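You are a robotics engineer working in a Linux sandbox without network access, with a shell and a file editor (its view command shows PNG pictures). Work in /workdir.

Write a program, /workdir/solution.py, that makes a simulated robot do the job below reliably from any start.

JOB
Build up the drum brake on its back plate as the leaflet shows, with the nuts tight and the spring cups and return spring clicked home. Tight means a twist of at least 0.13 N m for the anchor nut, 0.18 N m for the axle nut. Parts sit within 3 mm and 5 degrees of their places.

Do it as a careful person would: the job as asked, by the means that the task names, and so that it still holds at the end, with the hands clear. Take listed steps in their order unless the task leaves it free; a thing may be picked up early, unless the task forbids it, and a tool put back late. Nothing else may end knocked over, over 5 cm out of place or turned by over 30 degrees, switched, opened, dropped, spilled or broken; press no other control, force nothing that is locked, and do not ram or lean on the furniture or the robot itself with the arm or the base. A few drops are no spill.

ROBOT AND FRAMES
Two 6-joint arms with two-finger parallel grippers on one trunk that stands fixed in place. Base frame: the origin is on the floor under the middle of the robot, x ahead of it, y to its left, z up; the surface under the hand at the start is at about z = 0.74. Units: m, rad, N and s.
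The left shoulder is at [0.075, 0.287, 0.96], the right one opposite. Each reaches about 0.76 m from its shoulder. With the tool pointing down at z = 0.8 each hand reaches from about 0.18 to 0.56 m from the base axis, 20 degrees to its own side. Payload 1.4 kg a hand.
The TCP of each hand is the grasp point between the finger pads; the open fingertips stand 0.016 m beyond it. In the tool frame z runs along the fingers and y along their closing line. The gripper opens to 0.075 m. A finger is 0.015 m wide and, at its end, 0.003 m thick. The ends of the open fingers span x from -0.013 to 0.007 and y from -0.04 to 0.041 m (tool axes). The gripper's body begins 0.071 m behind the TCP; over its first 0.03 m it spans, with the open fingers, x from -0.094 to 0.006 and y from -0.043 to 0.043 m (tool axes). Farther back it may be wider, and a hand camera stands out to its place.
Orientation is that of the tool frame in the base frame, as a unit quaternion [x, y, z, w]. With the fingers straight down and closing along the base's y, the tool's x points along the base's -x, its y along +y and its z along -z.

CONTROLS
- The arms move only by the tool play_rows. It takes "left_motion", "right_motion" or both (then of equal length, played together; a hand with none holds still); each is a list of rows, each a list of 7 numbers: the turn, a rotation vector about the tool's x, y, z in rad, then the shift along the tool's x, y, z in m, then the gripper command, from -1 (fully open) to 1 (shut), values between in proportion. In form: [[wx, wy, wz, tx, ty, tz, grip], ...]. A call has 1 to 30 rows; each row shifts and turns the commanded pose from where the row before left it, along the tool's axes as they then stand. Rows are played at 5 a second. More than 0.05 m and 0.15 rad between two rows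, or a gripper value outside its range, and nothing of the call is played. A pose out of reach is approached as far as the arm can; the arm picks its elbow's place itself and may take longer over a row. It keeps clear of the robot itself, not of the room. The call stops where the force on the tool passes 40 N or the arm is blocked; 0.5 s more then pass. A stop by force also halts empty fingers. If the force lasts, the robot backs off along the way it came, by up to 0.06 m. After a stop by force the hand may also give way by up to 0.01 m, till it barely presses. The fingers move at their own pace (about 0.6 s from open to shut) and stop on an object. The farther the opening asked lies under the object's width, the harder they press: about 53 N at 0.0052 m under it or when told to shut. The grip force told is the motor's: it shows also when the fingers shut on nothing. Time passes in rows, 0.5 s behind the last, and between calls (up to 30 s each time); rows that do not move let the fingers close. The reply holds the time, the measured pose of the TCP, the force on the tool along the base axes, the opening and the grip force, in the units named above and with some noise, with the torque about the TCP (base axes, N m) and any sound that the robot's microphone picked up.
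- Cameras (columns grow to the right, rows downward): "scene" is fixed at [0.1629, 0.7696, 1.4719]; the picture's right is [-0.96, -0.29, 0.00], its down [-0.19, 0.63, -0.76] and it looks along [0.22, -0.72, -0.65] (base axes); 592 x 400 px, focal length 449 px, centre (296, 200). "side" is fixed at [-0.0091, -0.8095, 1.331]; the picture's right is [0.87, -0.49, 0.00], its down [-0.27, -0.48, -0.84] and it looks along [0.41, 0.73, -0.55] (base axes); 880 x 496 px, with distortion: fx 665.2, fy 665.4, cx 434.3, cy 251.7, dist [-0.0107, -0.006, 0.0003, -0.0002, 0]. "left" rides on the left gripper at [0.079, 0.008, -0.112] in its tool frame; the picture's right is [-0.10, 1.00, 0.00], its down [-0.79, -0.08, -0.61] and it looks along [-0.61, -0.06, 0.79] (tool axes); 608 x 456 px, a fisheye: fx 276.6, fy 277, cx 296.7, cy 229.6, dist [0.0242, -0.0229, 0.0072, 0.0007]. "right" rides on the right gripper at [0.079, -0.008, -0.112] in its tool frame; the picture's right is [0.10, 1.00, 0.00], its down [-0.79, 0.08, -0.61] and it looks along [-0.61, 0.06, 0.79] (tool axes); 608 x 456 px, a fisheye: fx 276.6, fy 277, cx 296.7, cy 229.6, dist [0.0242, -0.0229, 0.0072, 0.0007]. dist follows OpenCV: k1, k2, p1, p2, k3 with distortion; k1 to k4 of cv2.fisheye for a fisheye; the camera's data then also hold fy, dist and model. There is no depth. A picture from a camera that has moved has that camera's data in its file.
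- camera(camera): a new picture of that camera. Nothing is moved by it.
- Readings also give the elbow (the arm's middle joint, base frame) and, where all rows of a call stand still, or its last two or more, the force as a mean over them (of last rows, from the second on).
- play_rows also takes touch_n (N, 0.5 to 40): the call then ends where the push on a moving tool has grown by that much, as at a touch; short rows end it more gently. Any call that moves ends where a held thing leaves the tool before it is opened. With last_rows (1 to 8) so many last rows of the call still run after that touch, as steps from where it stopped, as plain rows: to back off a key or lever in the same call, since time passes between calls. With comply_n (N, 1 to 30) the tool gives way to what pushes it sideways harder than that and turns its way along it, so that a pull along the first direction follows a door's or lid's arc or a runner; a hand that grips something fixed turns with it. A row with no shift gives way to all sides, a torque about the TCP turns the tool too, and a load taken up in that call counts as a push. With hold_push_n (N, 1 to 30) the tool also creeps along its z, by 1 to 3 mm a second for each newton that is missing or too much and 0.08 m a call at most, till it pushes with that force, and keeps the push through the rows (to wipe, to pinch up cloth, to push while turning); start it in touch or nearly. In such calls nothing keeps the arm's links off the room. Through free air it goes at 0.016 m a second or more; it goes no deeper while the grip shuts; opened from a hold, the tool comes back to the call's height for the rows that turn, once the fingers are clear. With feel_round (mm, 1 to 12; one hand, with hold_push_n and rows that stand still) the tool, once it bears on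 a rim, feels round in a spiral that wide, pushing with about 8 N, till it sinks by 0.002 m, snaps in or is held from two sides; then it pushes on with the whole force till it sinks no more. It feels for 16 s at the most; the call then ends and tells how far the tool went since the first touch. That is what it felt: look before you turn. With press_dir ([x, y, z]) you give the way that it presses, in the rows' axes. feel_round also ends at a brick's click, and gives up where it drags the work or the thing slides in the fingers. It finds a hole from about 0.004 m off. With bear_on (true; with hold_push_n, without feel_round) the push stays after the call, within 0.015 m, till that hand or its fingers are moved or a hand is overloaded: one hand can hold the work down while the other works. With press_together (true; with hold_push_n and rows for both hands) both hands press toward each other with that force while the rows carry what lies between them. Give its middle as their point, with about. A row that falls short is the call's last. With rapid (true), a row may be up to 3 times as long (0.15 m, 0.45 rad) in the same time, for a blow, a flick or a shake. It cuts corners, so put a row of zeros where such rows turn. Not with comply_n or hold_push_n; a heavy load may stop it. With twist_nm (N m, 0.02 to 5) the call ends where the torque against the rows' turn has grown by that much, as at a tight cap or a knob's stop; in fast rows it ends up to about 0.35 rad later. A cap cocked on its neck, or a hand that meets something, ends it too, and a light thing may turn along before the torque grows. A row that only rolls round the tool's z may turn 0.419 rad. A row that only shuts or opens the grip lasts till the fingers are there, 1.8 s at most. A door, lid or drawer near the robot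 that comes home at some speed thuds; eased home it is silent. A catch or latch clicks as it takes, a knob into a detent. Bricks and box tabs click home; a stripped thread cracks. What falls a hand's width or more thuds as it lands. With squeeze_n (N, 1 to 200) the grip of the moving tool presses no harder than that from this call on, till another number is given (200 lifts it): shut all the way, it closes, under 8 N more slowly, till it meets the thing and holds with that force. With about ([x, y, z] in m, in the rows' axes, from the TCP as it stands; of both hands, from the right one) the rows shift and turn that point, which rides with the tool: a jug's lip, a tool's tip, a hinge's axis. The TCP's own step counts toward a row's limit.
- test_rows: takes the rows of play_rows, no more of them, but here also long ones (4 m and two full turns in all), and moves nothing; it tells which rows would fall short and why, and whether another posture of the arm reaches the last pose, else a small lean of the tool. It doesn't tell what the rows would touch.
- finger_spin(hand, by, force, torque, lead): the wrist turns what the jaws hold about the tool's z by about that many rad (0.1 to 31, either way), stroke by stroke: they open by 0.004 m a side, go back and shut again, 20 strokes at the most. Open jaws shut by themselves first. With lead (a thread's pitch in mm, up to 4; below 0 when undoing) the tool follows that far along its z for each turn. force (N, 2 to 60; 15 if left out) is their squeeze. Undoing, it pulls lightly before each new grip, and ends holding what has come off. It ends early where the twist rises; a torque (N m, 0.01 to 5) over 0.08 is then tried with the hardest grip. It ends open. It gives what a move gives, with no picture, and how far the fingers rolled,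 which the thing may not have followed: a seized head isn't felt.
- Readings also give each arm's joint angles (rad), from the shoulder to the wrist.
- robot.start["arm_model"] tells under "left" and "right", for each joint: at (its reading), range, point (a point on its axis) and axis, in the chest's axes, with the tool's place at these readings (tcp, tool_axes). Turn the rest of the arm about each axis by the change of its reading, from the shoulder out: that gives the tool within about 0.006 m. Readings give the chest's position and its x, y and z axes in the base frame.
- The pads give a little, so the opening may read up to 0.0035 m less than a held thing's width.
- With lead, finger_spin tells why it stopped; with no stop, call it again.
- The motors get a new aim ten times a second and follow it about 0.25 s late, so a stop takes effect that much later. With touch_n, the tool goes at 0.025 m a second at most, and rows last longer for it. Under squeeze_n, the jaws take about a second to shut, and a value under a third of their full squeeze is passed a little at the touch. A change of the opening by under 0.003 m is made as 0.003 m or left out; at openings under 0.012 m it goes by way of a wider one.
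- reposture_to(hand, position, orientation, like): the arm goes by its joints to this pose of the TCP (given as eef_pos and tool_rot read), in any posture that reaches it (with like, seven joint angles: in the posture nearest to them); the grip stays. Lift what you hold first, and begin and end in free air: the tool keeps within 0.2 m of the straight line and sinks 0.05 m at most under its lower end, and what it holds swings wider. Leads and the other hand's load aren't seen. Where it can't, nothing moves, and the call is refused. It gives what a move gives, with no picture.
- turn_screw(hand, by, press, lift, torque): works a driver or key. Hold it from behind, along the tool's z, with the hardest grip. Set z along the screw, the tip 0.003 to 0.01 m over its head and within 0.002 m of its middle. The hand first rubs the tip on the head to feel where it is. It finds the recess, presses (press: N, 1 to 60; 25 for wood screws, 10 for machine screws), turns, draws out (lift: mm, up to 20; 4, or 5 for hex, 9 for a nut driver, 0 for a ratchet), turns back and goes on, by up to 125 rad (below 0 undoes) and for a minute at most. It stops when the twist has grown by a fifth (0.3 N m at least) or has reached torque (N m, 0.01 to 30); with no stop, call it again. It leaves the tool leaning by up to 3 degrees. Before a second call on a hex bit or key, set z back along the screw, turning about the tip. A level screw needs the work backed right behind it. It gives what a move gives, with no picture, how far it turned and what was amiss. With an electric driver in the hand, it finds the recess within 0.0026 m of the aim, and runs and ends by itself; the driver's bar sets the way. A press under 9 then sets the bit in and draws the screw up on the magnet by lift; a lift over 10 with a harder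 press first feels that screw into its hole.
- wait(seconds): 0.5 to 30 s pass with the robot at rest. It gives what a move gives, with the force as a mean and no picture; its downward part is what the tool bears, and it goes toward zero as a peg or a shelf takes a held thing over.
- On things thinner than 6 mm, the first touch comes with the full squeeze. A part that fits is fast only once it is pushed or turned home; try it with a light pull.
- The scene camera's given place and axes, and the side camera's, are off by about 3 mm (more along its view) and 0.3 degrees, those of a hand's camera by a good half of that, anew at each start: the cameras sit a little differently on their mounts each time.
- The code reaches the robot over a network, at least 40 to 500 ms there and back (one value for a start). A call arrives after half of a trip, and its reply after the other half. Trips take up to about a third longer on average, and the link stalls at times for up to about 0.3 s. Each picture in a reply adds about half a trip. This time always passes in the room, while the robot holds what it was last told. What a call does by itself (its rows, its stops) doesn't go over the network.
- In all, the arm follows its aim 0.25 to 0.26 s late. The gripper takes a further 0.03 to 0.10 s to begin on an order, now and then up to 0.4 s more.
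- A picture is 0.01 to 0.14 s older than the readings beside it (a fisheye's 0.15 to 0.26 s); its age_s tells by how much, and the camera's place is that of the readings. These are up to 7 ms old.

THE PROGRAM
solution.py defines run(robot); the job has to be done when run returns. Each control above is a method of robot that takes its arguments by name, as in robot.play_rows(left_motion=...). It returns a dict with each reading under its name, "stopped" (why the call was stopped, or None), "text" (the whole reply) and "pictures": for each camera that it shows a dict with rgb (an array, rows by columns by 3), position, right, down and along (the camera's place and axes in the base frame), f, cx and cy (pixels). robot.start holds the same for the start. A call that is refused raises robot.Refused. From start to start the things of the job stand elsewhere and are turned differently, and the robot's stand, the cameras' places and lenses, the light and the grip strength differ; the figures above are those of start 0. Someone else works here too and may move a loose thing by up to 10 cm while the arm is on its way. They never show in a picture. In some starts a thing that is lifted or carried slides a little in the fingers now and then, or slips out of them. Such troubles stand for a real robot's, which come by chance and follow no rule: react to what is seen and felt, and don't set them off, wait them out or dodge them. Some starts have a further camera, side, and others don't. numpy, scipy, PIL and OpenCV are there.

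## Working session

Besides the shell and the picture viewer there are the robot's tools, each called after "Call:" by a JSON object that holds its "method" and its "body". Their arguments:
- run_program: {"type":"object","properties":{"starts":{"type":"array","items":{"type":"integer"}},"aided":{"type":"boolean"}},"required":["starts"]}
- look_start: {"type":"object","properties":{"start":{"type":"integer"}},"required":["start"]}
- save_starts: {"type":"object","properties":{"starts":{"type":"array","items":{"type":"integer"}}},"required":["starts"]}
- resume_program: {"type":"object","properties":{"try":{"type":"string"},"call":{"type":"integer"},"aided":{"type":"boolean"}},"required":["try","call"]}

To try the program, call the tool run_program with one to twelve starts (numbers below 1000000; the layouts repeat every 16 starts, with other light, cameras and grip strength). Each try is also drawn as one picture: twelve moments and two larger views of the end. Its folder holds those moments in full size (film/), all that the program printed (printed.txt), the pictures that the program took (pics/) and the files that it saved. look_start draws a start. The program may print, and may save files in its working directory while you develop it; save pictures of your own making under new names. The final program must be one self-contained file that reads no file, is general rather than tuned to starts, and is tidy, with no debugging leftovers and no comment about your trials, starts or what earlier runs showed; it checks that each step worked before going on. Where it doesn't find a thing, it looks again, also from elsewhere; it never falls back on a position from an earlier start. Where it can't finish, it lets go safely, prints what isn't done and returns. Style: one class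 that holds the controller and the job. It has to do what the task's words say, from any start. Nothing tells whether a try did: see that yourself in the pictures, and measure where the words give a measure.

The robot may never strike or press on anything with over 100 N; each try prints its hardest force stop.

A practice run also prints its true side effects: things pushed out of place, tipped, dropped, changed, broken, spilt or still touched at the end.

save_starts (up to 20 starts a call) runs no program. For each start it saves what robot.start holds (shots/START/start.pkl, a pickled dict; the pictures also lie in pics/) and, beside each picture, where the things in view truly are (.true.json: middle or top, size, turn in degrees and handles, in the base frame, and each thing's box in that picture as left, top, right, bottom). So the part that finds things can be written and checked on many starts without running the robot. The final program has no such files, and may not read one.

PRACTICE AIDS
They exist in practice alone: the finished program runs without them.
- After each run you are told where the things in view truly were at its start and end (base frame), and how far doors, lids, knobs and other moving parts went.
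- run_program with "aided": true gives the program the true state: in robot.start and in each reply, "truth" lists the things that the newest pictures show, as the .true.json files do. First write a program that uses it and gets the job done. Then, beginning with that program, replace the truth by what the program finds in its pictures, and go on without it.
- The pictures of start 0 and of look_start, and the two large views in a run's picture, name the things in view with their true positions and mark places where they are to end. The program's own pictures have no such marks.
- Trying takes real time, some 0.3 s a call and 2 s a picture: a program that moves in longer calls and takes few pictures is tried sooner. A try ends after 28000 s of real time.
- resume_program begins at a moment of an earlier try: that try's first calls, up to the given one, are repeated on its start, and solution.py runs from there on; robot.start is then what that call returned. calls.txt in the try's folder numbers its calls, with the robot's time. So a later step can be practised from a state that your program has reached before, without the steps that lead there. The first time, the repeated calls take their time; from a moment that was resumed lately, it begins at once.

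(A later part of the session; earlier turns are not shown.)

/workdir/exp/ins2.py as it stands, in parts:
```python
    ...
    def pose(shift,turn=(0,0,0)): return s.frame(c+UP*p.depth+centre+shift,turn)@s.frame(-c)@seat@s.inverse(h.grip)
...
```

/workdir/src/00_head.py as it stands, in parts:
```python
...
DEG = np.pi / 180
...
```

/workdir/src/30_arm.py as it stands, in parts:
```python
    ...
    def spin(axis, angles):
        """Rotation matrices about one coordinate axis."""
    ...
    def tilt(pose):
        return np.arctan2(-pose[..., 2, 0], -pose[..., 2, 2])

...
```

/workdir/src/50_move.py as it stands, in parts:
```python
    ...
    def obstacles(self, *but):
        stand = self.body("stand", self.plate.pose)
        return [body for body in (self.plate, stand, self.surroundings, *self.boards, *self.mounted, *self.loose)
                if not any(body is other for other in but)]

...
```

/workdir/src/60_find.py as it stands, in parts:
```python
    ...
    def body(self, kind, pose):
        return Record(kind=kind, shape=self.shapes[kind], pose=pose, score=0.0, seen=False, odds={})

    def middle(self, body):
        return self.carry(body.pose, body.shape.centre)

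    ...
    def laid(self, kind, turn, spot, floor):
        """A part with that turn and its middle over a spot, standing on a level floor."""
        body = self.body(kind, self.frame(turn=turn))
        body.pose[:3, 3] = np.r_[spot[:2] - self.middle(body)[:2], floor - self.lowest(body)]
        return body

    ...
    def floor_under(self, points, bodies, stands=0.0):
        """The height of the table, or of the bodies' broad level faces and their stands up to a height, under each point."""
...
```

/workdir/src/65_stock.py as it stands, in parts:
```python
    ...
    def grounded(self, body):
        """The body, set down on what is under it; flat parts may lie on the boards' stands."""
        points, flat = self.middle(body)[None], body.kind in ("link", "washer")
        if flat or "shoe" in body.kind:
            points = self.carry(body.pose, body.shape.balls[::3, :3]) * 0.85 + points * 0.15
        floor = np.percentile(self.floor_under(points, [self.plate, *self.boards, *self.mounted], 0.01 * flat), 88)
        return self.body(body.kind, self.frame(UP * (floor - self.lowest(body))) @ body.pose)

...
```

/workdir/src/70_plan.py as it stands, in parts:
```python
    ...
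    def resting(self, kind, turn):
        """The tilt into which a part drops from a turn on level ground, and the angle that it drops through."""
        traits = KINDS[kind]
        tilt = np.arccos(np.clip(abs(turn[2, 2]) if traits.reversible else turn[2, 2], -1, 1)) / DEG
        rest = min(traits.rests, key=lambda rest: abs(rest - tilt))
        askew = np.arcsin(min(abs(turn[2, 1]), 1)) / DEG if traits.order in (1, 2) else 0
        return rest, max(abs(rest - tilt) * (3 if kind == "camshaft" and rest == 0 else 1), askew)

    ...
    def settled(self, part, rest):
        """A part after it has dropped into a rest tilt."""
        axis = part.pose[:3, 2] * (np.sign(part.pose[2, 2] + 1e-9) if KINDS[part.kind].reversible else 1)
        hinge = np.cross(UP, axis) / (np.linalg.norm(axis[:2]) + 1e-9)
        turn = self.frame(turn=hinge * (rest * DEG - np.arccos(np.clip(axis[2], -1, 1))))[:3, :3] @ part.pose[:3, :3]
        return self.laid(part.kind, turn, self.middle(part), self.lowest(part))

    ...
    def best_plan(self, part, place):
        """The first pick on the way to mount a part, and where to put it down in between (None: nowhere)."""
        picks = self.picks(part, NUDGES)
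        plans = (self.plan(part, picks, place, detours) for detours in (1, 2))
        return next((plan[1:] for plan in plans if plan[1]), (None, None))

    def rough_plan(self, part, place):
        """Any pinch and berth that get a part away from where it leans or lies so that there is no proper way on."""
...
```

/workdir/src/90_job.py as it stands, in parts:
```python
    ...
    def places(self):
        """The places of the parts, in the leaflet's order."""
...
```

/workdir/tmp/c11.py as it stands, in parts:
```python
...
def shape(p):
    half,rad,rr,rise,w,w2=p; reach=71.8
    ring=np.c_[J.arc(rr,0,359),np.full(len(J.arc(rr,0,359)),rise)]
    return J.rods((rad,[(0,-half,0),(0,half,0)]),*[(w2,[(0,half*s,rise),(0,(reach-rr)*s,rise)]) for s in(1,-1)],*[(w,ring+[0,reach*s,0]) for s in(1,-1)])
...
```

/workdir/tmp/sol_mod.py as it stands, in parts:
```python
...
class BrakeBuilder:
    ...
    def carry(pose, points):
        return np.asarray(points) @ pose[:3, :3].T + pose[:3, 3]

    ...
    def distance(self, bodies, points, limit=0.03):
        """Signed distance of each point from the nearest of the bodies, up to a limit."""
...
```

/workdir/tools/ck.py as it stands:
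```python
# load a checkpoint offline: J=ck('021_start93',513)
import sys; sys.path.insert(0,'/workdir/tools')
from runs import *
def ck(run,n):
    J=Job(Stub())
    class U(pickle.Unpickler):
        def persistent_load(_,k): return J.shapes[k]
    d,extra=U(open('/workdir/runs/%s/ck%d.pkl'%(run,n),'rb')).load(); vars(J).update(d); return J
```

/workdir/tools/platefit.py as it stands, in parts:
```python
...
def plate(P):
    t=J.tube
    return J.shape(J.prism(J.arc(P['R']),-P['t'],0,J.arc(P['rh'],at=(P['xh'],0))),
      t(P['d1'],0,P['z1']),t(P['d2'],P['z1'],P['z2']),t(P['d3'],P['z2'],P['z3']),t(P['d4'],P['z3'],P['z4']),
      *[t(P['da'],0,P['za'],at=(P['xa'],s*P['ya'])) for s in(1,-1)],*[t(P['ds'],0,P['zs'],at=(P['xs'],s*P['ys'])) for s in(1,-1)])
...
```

```bash
cd /workdir; export OMP_NUM_THREADS=1 OPENBLAS_NUM_THREADS=1; cat > tmp/q22.py <<'E'
import sys; sys.path.insert(0,'/workdir/tools')
from ck import *
import time
rng=np.random.default_rng(int(sys.argv[1]))
cks=[('027_start119',276),('027_start125',256),('027_start114',246),('027_start122',242),('027_start127',231),('027_start124',251),('027_start120',285),('027_start115',238)]
for it in range(int(sys.argv[2])):
    run,n=cks[it%len(cks)]
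    J=ck(run,n); place=[p for p,_ in zip(J.places(),range(6))][-1]; J.site=place; J.spent=[]
    old=next((p for p in J.loose if p.kind=='camshaft'),None)
    J.loose=[p for p in J.loose if p.kind!='camshaft']
    c0=J.middle(old) if old is not None else J.plate.pose[:3,3]+[0,.25,0]
    for _ in range(500):
        w=rng.random(); spot=c0+(J.plate.pose[:3,3]-c0)*w*rng.random()+rng.normal(size=3)*0.04
        part=J.grounded(J.laid('camshaft',J.spin(2,rng.uniform(0,2*np.pi))@J.spin(1,86*DEG),spot,0))
        pts=J.carry(part.pose,part.shape.balls[:,:3]); fl=J.floor_under(pts,[J.plate,*J.boards])
        if np.ptp(fl)<0.002 and fl.max()<J.plate.pose[2,3]-0.02 and J.distance(J.obstacles(),pts+[0,0,0.004]).min()>0.002: break
    J.loose.append(part); out=[]; t0=time.time(); start=(J.middle(part)-J.plate.pose[:3,3]).round(2),round(np.arctan2(part.pose[1,2],part.pose[0,2])/DEG)
    ok=False
    for step in range(5):
        pick,stage=J.best_plan(part,place); how='p'
        if pick is None: pick,stage=J.rough_plan(part,place); how='R'
        if pick is None: out.append('none'); break
        out.append('%s%s%.0f/%d(%.1f)'%(how,pick.hand.name[0],pick.width*1e3,round(J.tilt(pick.pose)/DEG),pick.strain))
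        if stage is None: ok=True; break
        J.spent.append(pick.pose)
        new=J.settled(J.body(part.kind,stage),J.resting(part.kind,stage[:3,:3])[0]); J.loose=[p for p in J.loose if p is not part]+[new]; part=new
        out[-1]+='>%d'%round(np.arccos(min(1,stage[2,2]))/DEG)
    print('OK ' if ok else 'BAD',run[-3:],*start,*out,round(time.time()-t0),flush=True)
E
python tmp/q22.py 1 32 > tmp/q22a.txt 2>&1 &
cat src/30_arm.py src/87_cam.py
```

```text
    # ------------------------------------------------------------------ the arms

    @staticmethod
    def spin(axis, angles):
        """Rotation matrices about one coordinate axis."""
        i, j = (axis + 1) % 3, (axis + 2) % 3
        turn = np.zeros(np.shape(angles) + (3, 3))
        turn[..., axis, axis] = 1
        turn[..., i, i] = turn[..., j, j] = np.cos(angles)
        turn[..., j, i] = np.sin(angles)
        turn[..., i, j] = -np.sin(angles)
        return turn

    @staticmethod
    def frames(positions, turns):
        poses = np.zeros(np.broadcast_shapes(np.shape(positions)[:-1], turns.shape[:-2]) + (4, 4))
        poses[..., :3, :3], poses[..., :3, 3], poses[..., 3, 3] = turns, positions, 1
        return poses

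    def tool_turn(self, heading, tilt):
        """The tool's axes with the fingers leaning from straight down toward a heading, and closing level."""
        return self.spin(2, heading) @ self.spin(1, -np.asarray(tilt)) @ DOWN

    @staticmethod
    def heading(pose):
        return np.arctan2(-pose[..., 0, 1], pose[..., 1, 1])

    @staticmethod
    def tilt(pose):
        return np.arctan2(-pose[..., 2, 0], -pose[..., 2, 2])

    def linkage(self, hand, joints):
        """The tool's pose, the elbow and the two wrist points for joint angles."""
        q = np.moveaxis(joints, -1, 0)
        yaw = hand.base[:3, :3] @ self.spin(2, hand.side * q[0])
        forearm = yaw @ self.spin(1, q[1] + q[2] - np.pi / 2)
        wrist = yaw @ self.spin(1, q[1] + q[2] + q[3] - np.pi)
        elbow = hand.base[:3, 3] + yaw @ [0.02, 0, 0] + yaw @ self.spin(1, q[1]) @ [0, 0, 0.264]
        pitch_point = elbow + forearm @ [0.245, 0, 0.06]
        roll_point = pitch_point + wrist @ [0, 0, -0.074]
        turn = wrist @ self.spin(0, hand.side * (np.pi / 2 - q[4])) @ self.spin(2, -hand.side * q[5]) @ DOWN
        return self.frames(roll_point + turn @ WRIST_TO_TCP, turn), elbow, pitch_point, roll_point

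    def forward(self, hand, joints):
        return self.linkage(hand, joints)[0]

    def solve(self, hand, poses):
        """Joint angles for tool poses; a pose out of reach gives a stretched arm, which is past a limit."""
        poses = self.inverse(hand.base) @ poses
        wrist = poses[..., :3, 3] - poses[..., :3, :3] @ WRIST_TO_TCP
        yaw = np.arctan2(wrist[..., 1], wrist[..., 0])
        rest = self.spin(2, -yaw) @ poses[..., :3, :3] @ DOWN
        pitch = np.arctan2(rest[..., 0, 2], rest[..., 2, 2])
        lean = -np.arcsin(np.clip(rest[..., 1, 2], -1, 1))
        roll = np.arctan2(rest[..., 1, 0], rest[..., 1, 1])
        out = np.hypot(wrist[..., 0], wrist[..., 1]) - 0.02 + 0.074 * np.sin(pitch)
        up = wrist[..., 2] + 0.074 * np.cos(pitch)
        upper, fore = 0.264, np.hypot(0.245, 0.06)
        bend = np.arccos(np.clip((out ** 2 + up ** 2 - upper ** 2 - fore ** 2) / (2 * upper * fore), -1, 1))
        lift = np.arctan2(out, up) - np.arctan2(fore * np.sin(bend), upper + fore * np.cos(bend))
        elbow = bend + np.arctan2(0.06, 0.245)
        return np.stack([hand.side * yaw, lift, elbow, pitch - lift - elbow + np.pi, np.pi / 2 - hand.side * lean,
                         -hand.side * roll], -1)

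    def strain_for(self, hand, joints, point, force, torque=0.0):
        """How far the joints' commands must lead for a point of the tool to push with a force and twist about the upright."""
        here, moved = self.forward(hand, joints), self.forward(hand, joints + np.eye(6) * 1e-5)
        shifts, turns = (moved - here)[:, :3] @ np.r_[point, 1], moved[:, 1, :3] @ here[0, :3] - here[1, :3] @ here[0, :3]
        return (shifts @ force + turns * torque) / 1e-5 / STIFFNESS

    @staticmethod
    def slack(hand, joints):
        """How far, in rad, joint angles stay inside their limits, both truly and as they are read."""
        offsets = hand.model[:6]
        return np.minimum(joints - np.maximum(offsets, 0) - JOINT_LOW, JOINT_HIGH + np.minimum(offsets, 0) - joints).min(-1)

    @staticmethod
    def joint_error(model, joints, lag=0.0):
        """True minus read joint angles: offset, a share that grows with the angle, and backlash."""
        return model[:6] + model[6:12] * (joints - JOINT_MIDDLE) + model[12:18] * lag

    def set_model(self, hand, model):
        """Takes over an arm's errors: those of its joints, and a shift and tilt about the posture where it was trued."""
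        hand.model, hand.base = model, self.frame(hand.shoulder)
        home, bent = self.forward(hand, JOINT_HOME + [np.zeros(6), model[:6]])[:, :3, 3]
        hand.base = self.frame(home + model[18:21], (*model[21:], 0)) @ self.frame(hand.shoulder - bent)

    def true_joints(self, hand):
        return hand.joints + self.joint_error(hand.model, hand.joints, hand.lag) + hand.local

    def tool_pose(self, hand):
        return self.forward(hand, self.true_joints(hand))

    def aim_for(self, hand, joints):
        """The readings at which the arm truly has these joint angles."""
        return joints - self.joint_error(hand.model, joints - hand.model[:6]) - hand.local

    def make_hand(self, name):
        mount = self.frame(CAMERA_MOUNT[name][:3], CAMERA_MOUNT[name][3:])
        side = -8 * SIDE[name]
        balls = [(x, y, -77, 14) for x in np.linspace(-81, -8, 5) for y in (-30, -10, 10, 30)]
        balls += [(1, y, z, 4.5) for y in np.linspace(-39, 39, 9) for z in (-68, -86)]
        balls += [(x, y, -68, 4.5) for x in np.linspace(-90, -9, 9) for y in (-39, 39)]
        balls += [(-44, 0, z, 32) for z in (-105, -128, -150, -175)] + [(x, side, -124, 4.5) for x in np.linspace(-10, 70, 11)]
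        balls += [(87, side, -122, 14)] + [(87 + x, side + y, z - 122, 6) for x, z in ((11, -2), (2, 11)) for y in (-8, 8)]
        return Record(name=name, side=SIDE[name], shoulder=SHOULDER[name], base=self.frame(SHOULDER[name]),
                      balls=np.array(balls) * MM, given_mount=mount, mount=mount, model=np.zeros(len(ARM_MEAN)),
                      local=np.zeros(6), joints=None, command=None, lag=np.zeros(6),
                      opening=FULL_OPENING, width=FULL_OPENING, held=None, grip=None, grasp=None, planned=None, hold=0.0)

    def take_reply(self, reply, lost=()):
        """Keeps the readings of a reply; the hands in lost no longer know their commanded pose."""
        self.reply = reply
        self.listen(reply)
        for hand in self.hands:
            position, turn = reply[hand.name + "_eef_pos"], Rotation.from_quat(reply[hand.name + "_tool_rot"]).as_matrix()
            hand.joints = self.solve(hand, hand.base @ self.frame(position - hand.shoulder, turn))
            hand.width = reply[hand.name + "_grip_width"]
            if hand.command is None or any(hand is other for other in lost):
                hand.command = hand.joints
            hand.lag = np.clip((hand.command - hand.joints) / PLAY, -1, 1)

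    def listen(self, reply):
        """Notes whether a clip was last heard to snap home or to pop off."""
        for sound in re.findall(r"snap|click|pop", " ".join(re.findall(r"heard:.*", reply["text"]))):
            self.snapped = sound != "pop"
            self.note("HEARD", sound)  #dev

    def play(self, *tracks, **options):
        """Plays (hand, commanded joint angles per row) tracks together; tells whether they ran to their end."""
        tracks = [(hand, self.within_row_limits(hand, path)) for hand, path in tracks]
        count = max(len(path) for _, path in tracks)
        for first in range(0, count, 30):
            motions = {}
            for hand, path in tracks:
                path = np.array([hand.command] + [path[min(i, len(path) - 1)] for i in range(first, min(first + 30, count))])
                poses = self.forward(hand, path)
                steps = [self.twist(self.inverse(a) @ b) for a, b in zip(poses, poses[1:])]
                grip = 1 - 2 * hand.opening / FULL_OPENING
                motions[hand.name + "_motion"] = [np.r_[step[3:], step[:3], grip].round(7).tolist() for step in steps]
                hand.command = path[-1]
            reply = self.robot.play_rows(**motions, **options)
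            self.take_reply(reply, [hand for hand, _ in tracks if reply["stopped"]])
            if "out of reach" in reply["text"]: self.note("REACH", re.findall(r"out of reach.*", reply["text"])[0][40:150])  #dev
            if reply["stopped"]:
                self.note("stopped", reply["stopped"])  #dev
                self.stops += 1
                return False
        return True

    def spaced(self, hand, corners, pace=1.0):
        """Rows along straight joint moves through the corners, at a share of the top pace."""
        dense = np.vstack([corners[:1]] + [np.linspace(a, b, 21)[1:] for a, b in zip(corners, corners[1:])])
        poses = self.forward(hand, dense)
        shifts = np.linalg.norm(np.diff(poses[:, :3, 3], axis=0), axis=1) / 0.042
        turns = np.linalg.norm(np.diff(poses[:, :3, :3], axis=0), axis=(1, 2)) / np.sqrt(2) / 0.125
        bends = np.abs(np.diff(dense, axis=0)).max(1) / 0.16
        way = np.r_[0, np.cumsum(np.maximum.reduce([shifts, turns, bends]) / pace + 1e-9)]
        marks = np.linspace(0, way[-1], int(np.ceil(way[-1])) + 1)[1:]
        return np.stack([np.interp(marks, way, column) for column in dense.T], 1)

    @staticmethod
    def shaken(rows, first, last):
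        """The rows with a dither on top, whose size (in dead bands) goes from first to last, and a plain row to end."""
        beats = np.arange(len(rows)) // 2
        size = np.linspace(first, last, beats[-1] + 1)[beats] * (-1.0) ** beats
        return np.vstack([rows + size[:, None] * DITHER, rows[-1:]])

    def settle(self, hand, pose, tolerance=2.5 * MM, lead=None):
        """Goes to a pose in free air and shakes the friction out of the joints, again if it rests too far off."""
        goal = self.aim_for(hand, self.solve(hand, pose))
        lead = self.spaced(hand, [hand.command, goal], 0.5) if lead is None else lead
        for size in (1.45, 1.35, 1.35, 1.6):
            if not self.play((hand, np.vstack([lead, self.shaken(np.tile(goal, (14, 1)), size, 0.65)]))):
                return
            hand.command = goal + 0.6 * (hand.joints - goal)
            hand.lag, lead = (hand.command - hand.joints) / PLAY, goal[None]
            miss = self.carry(self.tool_pose(hand), PAD) - self.carry(pose, PAD)
            self.note("settle", hand.name, (hand.joints - goal) / DEG, miss / MM)  #dev
            if np.linalg.norm(miss * [1, 1, 0.7]) < tolerance:
                return

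    def set_opening(self, hand, opening, **options):
        hand.opening = float(np.clip(opening, 0, FULL_OPENING))
        self.play((hand, [hand.command]), **options)

    def finger_balls(self, opening):
        """Balls (x, y, z, radius) in the tool frame that fill the fingers."""
        balls = []
        for z in (14.5, 11.5, 8, 4, -1, -7, -14, -23, -34, -46, -57):
            low, high, thick = (np.interp(-z, -FINGER[:, 0], FINGER[:, k]) for k in (1, 2, 3))
            for x in np.linspace(low + thick / 2, min(high, 6) - thick / 2, int((high - low) / (thick * 0.7 + 1)) + 1):
                balls += [(x, side * (opening / MM + thick) / 2, z, thick / 2) for side in (1, -1)]
        return np.array(balls) * MM

    def look(self, hand):
        """A picture from a hand's camera, with the pose that the arm's model gives it and the gripper masked out."""
        reply = self.robot.camera(camera=hand.name)
        self.listen(reply)
        view = self.make_view(reply["pictures"][hand.name])
        view.hand, view.joints, view.lag, view.width = hand, hand.joints, hand.lag, hand.width
        view.pose = self.tool_pose(hand) @ hand.mount
        view.lit = view.free.copy()
        self.mask_gripper(view)
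        self.keep(view)  #dev
        return view

    def mask_gripper(self, view):
        back = self.inverse(view.hand.mount)
        corners = np.array([[(x, y, z) for x in (low, high) for y in (-0.5, thick)] for z, low, high, thick in FINGER]) * MM
        pieces = [(corners[k:k + 2].reshape(-1, 3) + [0, view.width / 2, 0]) * [1, side, 1]
                  for k in range(len(FINGER) - 1) for side in (1, -1)]
        grid = np.meshgrid(np.linspace(-0.095, 0.012, 5), np.linspace(-0.05, 0.05, 7), (-0.06, -0.2))
        mask = np.zeros_like(view.lit)
        for piece in (*pieces, np.stack(grid, -1).reshape(-1, 3)):
            pixels = self.lens_project(view.lens, self.carry(back, piece))
            cv2.fillPoly(mask, [cv2.convexHull(np.round(pixels).astype(np.int32))], 1)
        view.free, view.fields = view.lit & (1 - cv2.dilate(mask, np.ones((5, 5)))), None


    # ------------------------------------------------------------------ keeping the camshaft square

    def sight_cam(self, cam, views):
        """Fits the mounted camshaft's turn to views; gives by how much it stands askew, or None where they don't show it."""
        fits = [self.body(cam.kind, cam.pose @ self.frame(turn=UP * turn * DEG)) for turn in range(-50, 51, 10) if views]
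        for fit, reaches in product(fits, ((3, 2), (1.2, 0.8))):
            self.refine(fit, views, 0.6 * MM, 0.6 * MM, 0, 0.15, reaches, self.obstacles(cam))
        fit = max(fits, key=lambda fit: fit.score, default=None)
        self.last_fit = fit  #dev
        if fit is None or fit.score < 0.18:
            return None
        cam.pose = self.frame(cam.pose[:3, 3], fit.pose[:3, :3])
        self.note("cam", fit.score, fit.amount, (self.heading(cam.pose) - self.heading(self.plate.pose)) / DEG % 180 - 90, (fit.pose - cam.pose)[:3, 3] / MM)  #dev
        return (self.heading(cam.pose) - self.heading(self.plate.pose)) % np.pi - np.pi / 2

    def cam_turns(self, cam, askew):
        """The ways to pinch the camshaft and turn it back, as far as there is room and reach."""
        axis, others = self.frame(cam.pose[:3, 3]), self.obstacles(cam)
        turns = axis @ self.frames(np.zeros(3), self.spin(2, -askew * np.linspace(0, 1, 9))) @ self.inverse(axis)
        for pick in [pick for pick in self.picks(cam, NUDGES, CAM_PINCHES) if not pick.back][:40]:
            strains = self.strain(pick.hand, turns @ pick.pose, pick.opening, others)
            yield Record(strain=pick.strain + np.minimum(strains, 6).mean(), pick=pick, turns=turns[np.isfinite(np.cumsum(strains))])

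    def turn_cam(self, cam, pick, turns):
        """Grips the camshaft lightly by its head and turns it."""
        hand = pick.hand
        self.note("turn cam", hand.name, pick.strain, pick.width / MM, self.tilt(pick.pose) / DEG, len(turns))  #dev
        self.hover(pick)
        self.locate(hand)
        self.settle(hand, pick.pose, 1.6 * MM, self.led(hand, self.line(hand, pick.pose)))
        if self.shut(hand, pick.width, SPANNER_SQUEEZE):
            rows = self.aim_for(hand, self.solve(hand, turns @ self.tool_pose(hand)))
            self.work(hand, np.vstack([np.repeat(rows, 2, 0), np.tile(rows[-1], (8, 1))]), 1.1)
            self.relax(hand)
            cam.pose = turns[-1] @ cam.pose
        self.let_go(hand)

    def cam_pushes(self, cam, askew):
        """The ways to push the camshaft's near end round with the shut fingers; those that forgive a bad aim strain less."""
        hand, others, tips = self.nearer_hand(cam), self.obstacles(cam), self.finger_balls(0)[:64]
        stages = [self.body(cam.kind, cam.pose @ self.frame(turn=-UP * askew * share)) for share in (0, 0.5, 1)]
        near = -stages[-1].pose[:3, 1] * np.sign(stages[-1].pose[0, 1])
        steps = np.arange(-45, 8, 0.25)[:, None] * MM * np.cross(near, UP) * np.sign(askew)
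        stages += [self.body(cam.kind, self.frame(near * miss * MM) @ stages[k].pose) for k, miss in ((2, -2), (2, 2), (0, -2))]
        headings = np.arctan2(*(cam.pose[:3, 3] - hand.shoulder)[1::-1]) + np.arange(-60, 61, 6) * DEG
        for heading, tilt, out in product(headings, TILTS[TILTS > 28 * DEG], np.array([13, 16, 19, 22]) * MM):
            turn = self.tool_turn(heading, tilt)
            path = self.frames(cam.pose[:3, 3] + near * out + steps - turn @ PAD, turn)
            path[:, 2, 3] += cam.pose[2, 3] + cam.shape.high[2] - 7 * MM - self.tip_height(path)
            if np.isfinite(self.strain(hand, path[140:141], 0, others)[0]):
                centres = tips[:, :3] @ turn.T + path[:, None, :3, 3]
                touches = np.array([np.argmax((self.distance([stage], centres, 0.005) - tips[:, 3]).min(1) < 0) for stage in stages])
                lever, slope = np.diff(touches[:3]).min() * 0.5 * MM / abs(askew), np.abs(touches[3:5] - touches[2]).max() / 8
                if lever > 6 * MM and touches.all():
                    path = path[max(touches[0] - 24, 0):touches[2] + 1]
                    doubt = (0.018 / lever) ** 2 * (1 + slope ** 2) + self.staleness(path[0]) / 4
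                    yield Record(strain=3 + self.strain(hand, path[::-6], 0, others).max() + doubt / 2, pick=None, path=path, lever=lever)

    def push_cam(self, cam, path, further):
        """Creeps along a path with the shut fingers, until the readings put them that much further than its end."""
        hand, way = self.nearer_hand(cam), (path[-1] - path[0])[:3, 3]
        way /= np.linalg.norm(way)
        self.note("push cam", self.heading(path[0]) / DEG, self.tilt(path[0]) / DEG, further / MM, (self.carry(path[-1], PAD) - cam.pose[:3, 3]) / MM)  #dev
        self.hover(Record(hand=hand, pose=path[0], opening=0.0, back=0.0))
        self.locate(hand)
        self.settle(hand, path[0], 1.6 * MM, self.led(hand, self.line(hand, path[0])))
        for _ in range(14):
            pose = self.tool_pose(hand)
            left = (self.carry(path[-1], PAD) - self.carry(pose, PAD)) @ way + further
            self.note("push", left / MM, (self.carry(path[-1], PAD) - self.carry(pose, PAD)) / MM)  #dev
            if left < 0.4 * MM:
                break
            step = self.frame(way * max(0.6 * left, 0.7 * MM))
            self.glide((hand, self.line(hand, step @ pose, 0.7 * MM)))
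        self.glide((hand, self.line(hand, self.frame(-way * 5 * MM) @ self.tool_pose(hand), MM)))
        self.rise(hand, 0.045)

    def look_at_cam(self, cam):
        """By how much the mounted camshaft stands askew, as seen from two sides; None where that can't be seen."""
        hand = self.nearer_hand(cam)
        self.park(self.other(hand))
        self.open_to(hand, FULL_OPENING)
        askew = self.sight_cam(cam, [self.locate(hand) for side in SIDES if self.approach(hand, cam, side)])
        self.tr(self.middle(cam), 0.01)  #dev
        return askew

    def square_cam(self):
        """Looks whether the camshaft stands square, and turns it back where it has been nudged; tells whether it does now."""
        cam, self.spent = next(part for part in self.mounted if part.kind == "camshaft"), []
        self.tag = "square cam"  #dev
        further, pushed, askew = dict.fromkeys(SIDES, -0.5 * MM), None, None
        for tries_left in range(9, -1, -1):
            askew = self.look_at_cam(cam)
            if askew is None:
                continue
            if pushed:
                further[pushed.side] += np.clip(0.7 * pushed.side * askew * pushed.lever, -2 * MM, 2 * MM)
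            due = tries_left and abs(askew) > (2.8 if tries_left > 6 else 3.5) * DEG
            ways = chain(self.cam_turns(cam, askew), self.cam_pushes(cam, askew)) if due else ()
            way = min(ways, key=lambda way: way.strain, default=Record(strain=np.inf))
            if way.strain > (3.5 if abs(askew) < 4.2 * DEG else 99):
                break
            pushed = None if way.pick else Record(side=np.sign(askew), lever=way.lever)
            if pushed:
                self.push_cam(cam, way.path, further[pushed.side])
            else:
                self.turn_cam(cam, way.pick, way.turns)
        return askew is not None and abs(askew) < 5 * DEG
```

```bash
cd /workdir; cat src/85_fasten.py; cat src/20_vision.py
```

```text
    # ------------------------------------------------------------------ nuts and clips

    def spanner(self, nut, headings, tilt, rise=0.0):
        """The tool poses that pinch a nut near its top."""
        turns = self.tool_turn(np.asarray(headings), tilt)
        return self.frames(nut.pose[:3, 3] + UP * (nut.shape.high[2] - 2.5 * MM + rise) - turns @ PAD, turns)

    def swings(self, place):
        """The hands, tilts and ranges of heading, whole flats wide, with which a nut can be turned: unlike ones, the easiest first."""
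        nut, bodies, options = self.body(place.kind, place.pose), self.obstacles(), []
        opening = PINCHES[place.kind][0][2] * MM + SPANNER_PLAY
        levels = ((-3 * MM, [self.plate]), (6 * MM, bodies), (place.levels[0] + 0.012, bodies))
        for hand in self.hands:
            headings = np.arctan2(*(place.pose[:3, 3] - hand.shoulder)[1::-1]) + np.arange(-120, 121, 5) * DEG
            for tilt in TILTS[TILTS > -10 * DEG]:
                strains = np.max([self.strain(hand, self.spanner(nut, headings, tilt, rise), opening, near) for rise, near in levels], axis=0)
                for flats in (1, 2, 3):
                    worst = np.lib.stride_tricks.sliding_window_view(strains, 12 * flats + 1).max(1)
                    options += [Record(hand=hand, tilt=tilt, end=end, span=flats * 60 * DEG, opening=opening, cost=cost + 1.5 / flats)
                                for end, cost in zip(headings, worst) if np.isfinite(cost)]
        while options:
            best = min(options, key=lambda option: option.cost)
            yield best
            options = [option for option in options if option.hand is not best.hand or abs(option.tilt - best.tilt) > 12 * DEG
                       or abs(option.end + option.span / 2 - best.end - best.span / 2) > 28 * DEG]

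    def sight_nut(self, hand, nut):
        """Finds how a nut's flats stand."""
        view, fits = self.locate(hand), []
        for turn in (0, 20, -20):
            fit = self.body(nut.kind, nut.pose @ self.frame(turn=UP * turn * DEG))
            self.refine(fit, [view], 0.4 * MM, 2 * MM, 0, 0.1, (2, 1.2, 0.8), self.obstacles())
            fits.append((fit.score - 0.03 * bool(turn), fit))
        merit, fit = max(fits, key=lambda entry: entry[0])
        self.note("nut", np.array([f[0] for f in fits]), (fit.pose - nut.pose)[:3, 3] / MM, nut.left / MM, (self.heading(fit.pose) - self.heading(nut.pose)) / DEG)  #dev
        self.tr(self.middle(nut))  #dev
        if merit > 0.15:
            nut.pose = self.frame(nut.pose[:3, 3], UP * self.heading(fit.pose))

    def swing_back(self, swing, nut):
        """Takes the open fingers round over a nut to the far end of their swing, and down beside its flats."""
        hand, top = swing.hand, swing.end + swing.span + 8 * DEG
        now, start = swing.end + self.swing_left(swing), top - (top - self.heading(nut.pose) + np.pi / 2) % (60 * DEG)
        headings = np.r_[now, np.linspace(now, start, int(abs(start - now) / (7 * DEG)) + 2), start]
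        poses = [*self.spanner(nut, headings, swing.tilt, 6 * MM), *(self.spanner(nut, start, swing.tilt, rise) for rise in (3 * MM, 0))]
        self.settle(hand, poses[-1], 3 * MM, self.led(hand, self.solve(hand, np.array(poses))))

    def swing_left(self, swing):
        """How far the hand can still turn before its swing ends."""
        return (self.heading(self.tool_pose(swing.hand)) - swing.end + np.pi / 2) % (2 * np.pi) - np.pi / 2

    def stroke(self, swing, nut, pace):
        """Turns a lightly gripped nut on, by a pace per row, until the swing ends or the twist rises; tells if it rose."""
        hand, left = swing.hand, self.swing_left(swing)
        headings = swing.end + np.r_[np.linspace(left, 0, int(abs(left) / pace) + 2)[1:], 0]
        joints = self.solve(hand, self.spanner(nut, headings, swing.tilt))
        rows = self.led(hand, joints) + [self.strain_for(hand, row, PAD, -UP * 2) for row in joints]
        ran = self.play((hand, rows), twist_nm=0.15, squeeze_n=SPANNER_SQUEEZE)
        self.note("stroke", pace / DEG, left / DEG, self.swing_left(swing) / DEG, hand.width / MM, (self.carry(self.tool_pose(hand), PAD) - nut.pose[:3, 3]) / MM, np.array(self.reply[hand.name + "_wrist_torque"]), np.array(self.reply[hand.name + "_contact_force"]))  #dev
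        return not ran or self.swing_left(swing) > 2.5 * DEG

    def turn_on(self, swing, nut, place):
        """Grips a nut and turns it through one swing, slowly near its seat; tells whether it has stopped turning."""
        hand, left, firm = swing.hand, self.swing_left(swing), False
        far, flats = nut.left - THREAD_PITCH * left / (2 * np.pi) > 0.4 * MM, swing.opening - SPANNER_PLAY
        self.set_opening(hand, 0, squeeze_n=SPANNER_SQUEEZE)
        self.note("spanner", hand.width / MM, (self.carry(self.tool_pose(hand), PAD) - nut.pose[:3, 3]) / MM)  #dev
        nut.misses = 0 if flats - 4 * MM < hand.width < 1.16 * flats + 1.5 * MM else nut.misses + 1
        for _ in range(0 if nut.misses else 5):
            if not self.stroke(swing, nut, (7 if far else 2.5) * DEG):
                break
            firm = self.stands_firm(hand, place.kind)
            if firm or self.swing_left(swing) < 10 * DEG:
                break
        if not nut.misses:
            nut.left -= THREAD_PITCH * (left - self.swing_left(swing)) / (2 * np.pi)
            nut.pose = self.frame(place.pose[:3, 3] + UP * max(nut.left, 0), UP * (self.heading(self.tool_pose(hand)) + np.pi / 2))
        self.relax(hand)
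        self.set_opening(hand, swing.opening, squeeze_n=200)
        return firm

    def stands_firm(self, hand, kind):
        """Twists a gripped nut with its proof torque, a few times over; tells whether it has stopped giving way."""
        torque = PROOF_TORQUE[kind]
        for _ in range(4):
            before, joints = self.tool_pose(hand), hand.joints
            self.work(hand, [joints + self.strain_for(hand, joints, PAD, -UP, -torque * share) for share in (0.4, 0.7, 1, 1, 1, 1, 1, 1)],
                      1.0, squeeze_n=200)
            turned = -self.twist(self.tool_pose(hand) @ self.inverse(before))[5]
            self.note("proof", turned / DEG, hand.width / MM, np.array(self.reply[hand.name + "_wrist_torque"]))  #dev
            if turned < 0.4 * DEG:
                return hand.width > PINCHES[kind][0][2] * MM - 3 * MM
        return False

    def run_down(self, swing, nut, place):
        """Turns a nut on, swing by swing, until it stops turning; tells whether it has."""
        hand, firm = swing.hand, False
        self.note("swing", hand.name, swing.tilt / DEG, swing.end / DEG, swing.span / DEG, swing.cost)  #dev
        self.park(self.other(hand))
        self.open_to(hand, swing.opening)
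        for count in range(int(24 * np.pi / swing.span)):
            if count == 0 or nut.misses:
                self.travel(hand, self.spanner(nut, swing.end + swing.span, swing.tilt, 0.014))
            if count % round(2 * np.pi / swing.span) == 0 or nut.misses:
                self.sight_nut(hand, nut)
            self.swing_back(swing, nut)
            firm = self.turn_on(swing, nut, place)
            if firm or nut.misses and nut.misses % 2 == 0:
                break
        self.note("ran down", firm, nut.left / MM)  #dev
        self.rise(hand, 0.045)
        return firm

    def screw(self, nut, place):
        """Runs a nut that sits on its pin down the thread; tells whether it is tight.

        Where it stops turning before the thread's length is run down, or the fingers miss it, it is tried again from other sides."""
        nut.left, nut.misses, firm = THREAD_LENGTH, 0, False
        nut.pose = self.frame(place.pose[:3, 3] + UP * nut.left, UP * self.heading(nut.pose))
        for count, swing in enumerate(islice(self.swings(place), 6)):
            firm = self.run_down(swing, nut, place)
            if firm and nut.left < (0.15 + 0.15 * count) * THREAD_PITCH or nut.misses > 3 and nut.left > THREAD_LENGTH / 2:
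                break
        return firm and nut.left < THREAD_PITCH

    def click_home(self, hand, place):
        """Presses the held clip down, each time harder, until it is heard to snap, and eases off; tells whether it has snapped."""
        def press(spot, forces):
            self.work(hand, [self.pushing(hand, place, spot, push=-UP * force) for force in forces], 0.8)
            self.note("press", max(forces), self.offset(hand, place) / MM, self.snapped)  #dev

        here = self.offset(hand, place) * [1, 1, 0]
        press(here, (4, 5, 6, 7, 7, 7))
        for force in CLICK_FORCES:
            if not self.snapped and self.holding(hand) and self.offset(hand, place)[2] < place.levels[0] - 2.5 * MM:
                press(here, np.r_[np.linspace(7, force, 9)[1:], np.full(6, force), np.linspace(force, 5, 6)[1:], 5, 5])
        if self.holding(hand):
            press(self.offset(hand, place), (3, 2, 2, 2))
        return self.snapped
    # ------------------------------------------------------------------ pictures

    @staticmethod
    def lens_project(lens, points):
        """Pixels of points that are given in a camera's frame."""
        x, y, z = np.moveaxis(points, -1, 0)
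        k = lens.dist
        if lens.fisheye:
            r = np.hypot(x, y) + 1e-12
            angle = np.arctan2(r, z)
            s = np.minimum(angle * angle, 2.5)
            gain = angle * (1 + s * (k[0] + s * (k[1] + s * (k[2] + s * k[3])))) / r
            u, v = x * gain, y * gain
        else:
            a, b = x / np.maximum(z, 1e-3), y / np.maximum(z, 1e-3)
            s = np.minimum(a * a + b * b, 1.0)
            gain = 1 + s * (k[0] + s * (k[1] + s * k[4]))
            u = a * gain + 2 * k[2] * a * b + k[3] * (s + 2 * a * a)
            v = b * gain + k[2] * (s + 2 * b * b) + 2 * k[3] * a * b
        return np.stack([lens.fx * u + lens.cx, lens.fy * v + lens.cy], -1)

    def project(self, view, points):
        return self.lens_project(view.lens, self.carry(self.inverse(view.pose), points))

    @staticmethod
    def sight_lines(view, pixels):
        """The directions in which a hand's camera sees pixels."""
        lens, k = view.lens, view.lens.dist
        flat = (pixels - [lens.cx, lens.cy]) / [lens.fx, lens.fy]
        angle = bent = np.linalg.norm(flat, axis=-1, keepdims=True) + 1e-9
        for _ in range(3):
            angle = bent / np.polyval([k[3], k[2], k[1], k[0], 1], angle ** 2)
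        return np.concatenate([flat / bent * np.sin(angle), np.cos(angle)], -1) @ view.pose[:3, :3].T

    def make_view(self, picture):
        """A picture with its lens, its given pose and its fields of edge strength and direction."""
        lens = Record(fx=picture["f"], fy=picture.get("fy", picture["f"]), cx=picture["cx"], cy=picture["cy"],
                      dist=np.r_[picture.get("dist", []), np.zeros(5)], fisheye=picture.get("model") == "fisheye")
        left, _, right = np.linalg.svd(np.array([picture["right"], picture["down"], picture["along"]], float).T)
        rgb = np.ascontiguousarray(picture["rgb"][..., :3], np.uint8)
        free = np.zeros(rgb.shape[:2], np.uint8)
        free[3:-3, 3:-3] = 1
        if lens.fisheye:
            rows, columns = np.indices(free.shape)
            free[np.hypot((columns - lens.cx) / lens.fx, (rows - lens.cy) / lens.fy) > 1.06] = 0
        return Record(rgb=rgb, lens=lens, pose=self.frame(picture["position"], left @ right), free=free, fields=None)

    @staticmethod
    def edge_fields(view):
        """Per pixel: colour structure tensor and slope of the light; edge direction (angle doubled) times clarity."""
        if view.fields is None:
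            rgb = view.rgb.astype(np.float32)
            light, tone = (cv2.GaussianBlur(image, (0, 0), 0.6) for image in ((rgb / 255) ** 2.2, np.sqrt(rgb + 12) * 20))
            slope = np.sqrt((cv2.Scharr(light, -1, 1, 0) ** 2 + cv2.Scharr(light, -1, 0, 1) ** 2).sum(2))
            gx, gy = cv2.Scharr(tone, -1, 1, 0) / 32, cv2.Scharr(tone, -1, 0, 1) / 32
            xx, yy, xy = (gx * gx).mean(2), (gy * gy).mean(2), (gx * gy).mean(2)
            tensor = np.dstack([xx + yy, xx - yy, 2 * xy, slope])
            crest = (slope / (cv2.dilate(slope, np.ones((3, 3))) + 1e-6)) ** 2
            crest *= np.clip(5 * (1 - cv2.GaussianBlur(slope, (0, 0), 2.5) / (slope + 1e-6)), 0, 1)
            clarity = crest * view.free / (tensor[..., 0] + GRAIN_FLOOR ** 2)
            view.fields = Record(tensor=tensor, direction=tensor[..., 1:3] * clarity[..., None])
        return view.fields

    @staticmethod
    def sample(image, pixels, mode=cv2.INTER_LINEAR):
        flat = pixels.reshape(-1, 2).astype(np.float32)
        padded = np.zeros((len(flat) // 512 + 1, 512, 2), np.float32)
        padded.reshape(-1, 2)[:len(flat)] = flat
        values = cv2.remap(image, padded, None, mode).reshape(-1, *image.shape[2:])
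        return values[:len(flat)].reshape(pixels.shape[:-1] + image.shape[2:])

    def visible_edges(self, view, bodies, others=()):
        """The edge points of the bodies that the view should show, with their pixels and normals."""
        eye = view.pose[:3, 3]
        contours = [self.contour(body, eye) for body in bodies]
        points, directions, twins = (np.concatenate(column) for column in zip(*contours))
        pixels = self.project(view, points)
        keep = np.flatnonzero(self.sample(view.free, pixels, cv2.INTER_NEAREST))
        keep = keep[~self.hidden([*bodies, *others], points[keep], eye)]
        along = self.project(view, points[keep] + directions[keep] * 0.1 * MM) - pixels[keep]
        length = np.linalg.norm(along, axis=1) + 1e-9
        normals = np.c_[along[:, 1], -along[:, 0]] / length[:, None]
        apart = np.abs(((self.project(view, points[keep] + twins[keep]) - pixels[keep]) * normals).sum(1))
        distinct = np.where(twins[keep].any(1), np.clip((apart - 2) / 4, 0, 0.7), 1)
        return Record(points=points[keep], pixels=pixels[keep], normals=normals, weights=np.minimum(length * 6, 1) * distinct)

    def edge_support(self, view, edges, shifts=((0, 0),), blur=0.0):
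        """How well the picture bears out each edge point (-1 to 1), for each shift in pixels."""
        field = self.edge_fields(view).direction
        if blur:
            field = cv2.GaussianBlur(field, (0, 0), blur)
        values = self.sample(field, edges.pixels + np.asarray(shifts, float)[:, None])
        nx, ny = edges.normals.T
        return values[..., 0] * (nx * nx - ny * ny) + values[..., 1] * 2 * nx * ny

    def edge_offsets(self, view, edges, reach):
        """For each edge point the way along its normal to the likeliest edge in the picture, and its worth."""
        steps = np.arange(-np.ceil(2 * reach + 1), np.ceil(2 * reach + 1) + 0.1, 0.5)
        pixels = edges.pixels[:, None] + edges.normals[:, None] * steps[:, None]
        tensor = self.sample(self.edge_fields(view).tensor, pixels, cv2.INTER_CUBIC)
        nx, ny = edges.normals.T[..., None]
        aligned = tensor[..., 1] * (nx * nx - ny * ny) + tensor[..., 2] * 2 * nx * ny
        before, here, after = tensor[:, :-2, 3], tensor[:, 1:-1, 3], tensor[:, 2:, 3]
        worth = (np.maximum(aligned, 0) / (np.abs(tensor[..., 0]) + EDGE_FLOOR ** 2))[:, 1:-1] ** 2
        worth *= (here >= before) & (here > after) & (self.sample(view.free, pixels[:, 1:-1], cv2.INTER_NEAREST) > 0)
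        best = np.argmax(worth * np.abs(tensor[:, 1:-1, 0]) ** 0.15 * np.exp(-0.5 * (steps[1:-1] / reach) ** 2), axis=1)
        pick = np.arange(len(best)), best
        bend = np.minimum(before[pick] - 2 * here[pick] + after[pick], -1e-9)
        fine = np.clip(0.25 * (before[pick] - after[pick]) / bend, -0.25, 0.25)
        return steps[1:-1][best] + fine, worth[pick] * edges.weights

    def edge_slopes(self, view, edges, pivot):
        """How each edge point moves along its normal as the bodies shift and turn in the pivot's axes."""
        gradient = np.stack([((self.project(view, edges.points + axis * 1e-5) - edges.pixels) * edges.normals).sum(1)
                             for axis in pivot[:3, :3].T], 1) / 1e-5
        return np.c_[gradient, np.cross(self.carry(self.inverse(pivot), edges.points), gradient)]

    def fit(self, bodies, views, pivot, spread, reaches=(3, 2, 1.2, 0.8), others=(), start=np.zeros(6)):
        """The rigid move of the bodies, about the pivot and within its spread, that best fits the views.

        Its score is the mean support of the edges, averaged with that in the direction where it is poorest."""
        prior = np.diag(1 / np.maximum(spread, 1e-6) ** 2)
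        state, back = np.array(start, float), self.inverse(pivot)
        for reach in (*reaches, None):
            moved_pivot = pivot @ self.frame(state[:3], state[3:])
            move = moved_pivot @ back
            moved = [Record(shape=body.shape, pose=move @ body.pose) for body in bodies]
            edges = [self.visible_edges(view, moved, others) for view in views]
            axes = self.frame(moved_pivot[:3, 3], pivot[:3, :3])
            slopes = np.vstack([self.edge_slopes(*pair, axes) for pair in zip(views, edges)])
            if reach is None:
                break
            offsets, worth = np.hstack([self.edge_offsets(*pair, reach) for pair in zip(views, edges)])
            step = np.zeros(6)
            for scale in (reach, reach * 0.6, reach * 0.45):
                weights = worth / (1 + ((offsets - slopes @ step) / scale) ** 2) ** 2 / EDGE_NOISE ** 2
                information = slopes.T @ (slopes * weights[:, None])
                step = np.linalg.solve(information + prior, slopes.T @ (weights * offsets) - prior @ state)
            state = state + step
        support = np.concatenate([self.edge_support(*pair)[0] for pair in zip(views, edges)])
        weights = np.concatenate([edge.weights for edge in edges])
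        bearings = np.arctan2(slopes[:, 1], slopes[:, 0]) - np.arange(0, np.pi, np.pi / 6)[:, None]
        facing = weights * np.cos(bearings) ** 4
        score = (support @ weights / (weights.sum() + 8) + (facing @ support / (facing.sum(1) + 3)).min()) / 2
        return Record(move=move, state=state, information=information, amount=weights.sum(), score=score)

    def best_shifts(self, view, edges, span, count=1):
        """The shifts in pixels, within a span, at which the edges match the picture best."""
        step = max(1.0, span / 14)
        line = np.arange(-span, span + 0.1, step)
        shifts = np.stack(np.meshgrid(line, line), -1)
        scores = (self.edge_support(view, edges, shifts.reshape(-1, 2), 0.7 * step) @ edges.weights).reshape(len(line), -1)
        peaks = np.argwhere(scores >= cv2.dilate(scores, np.ones((3, 3))))
        peaks = sorted(map(tuple, peaks), key=lambda peak: -scores[peak])[:count]
        return [(scores[peak], shifts[peak]) for peak in peaks]
```

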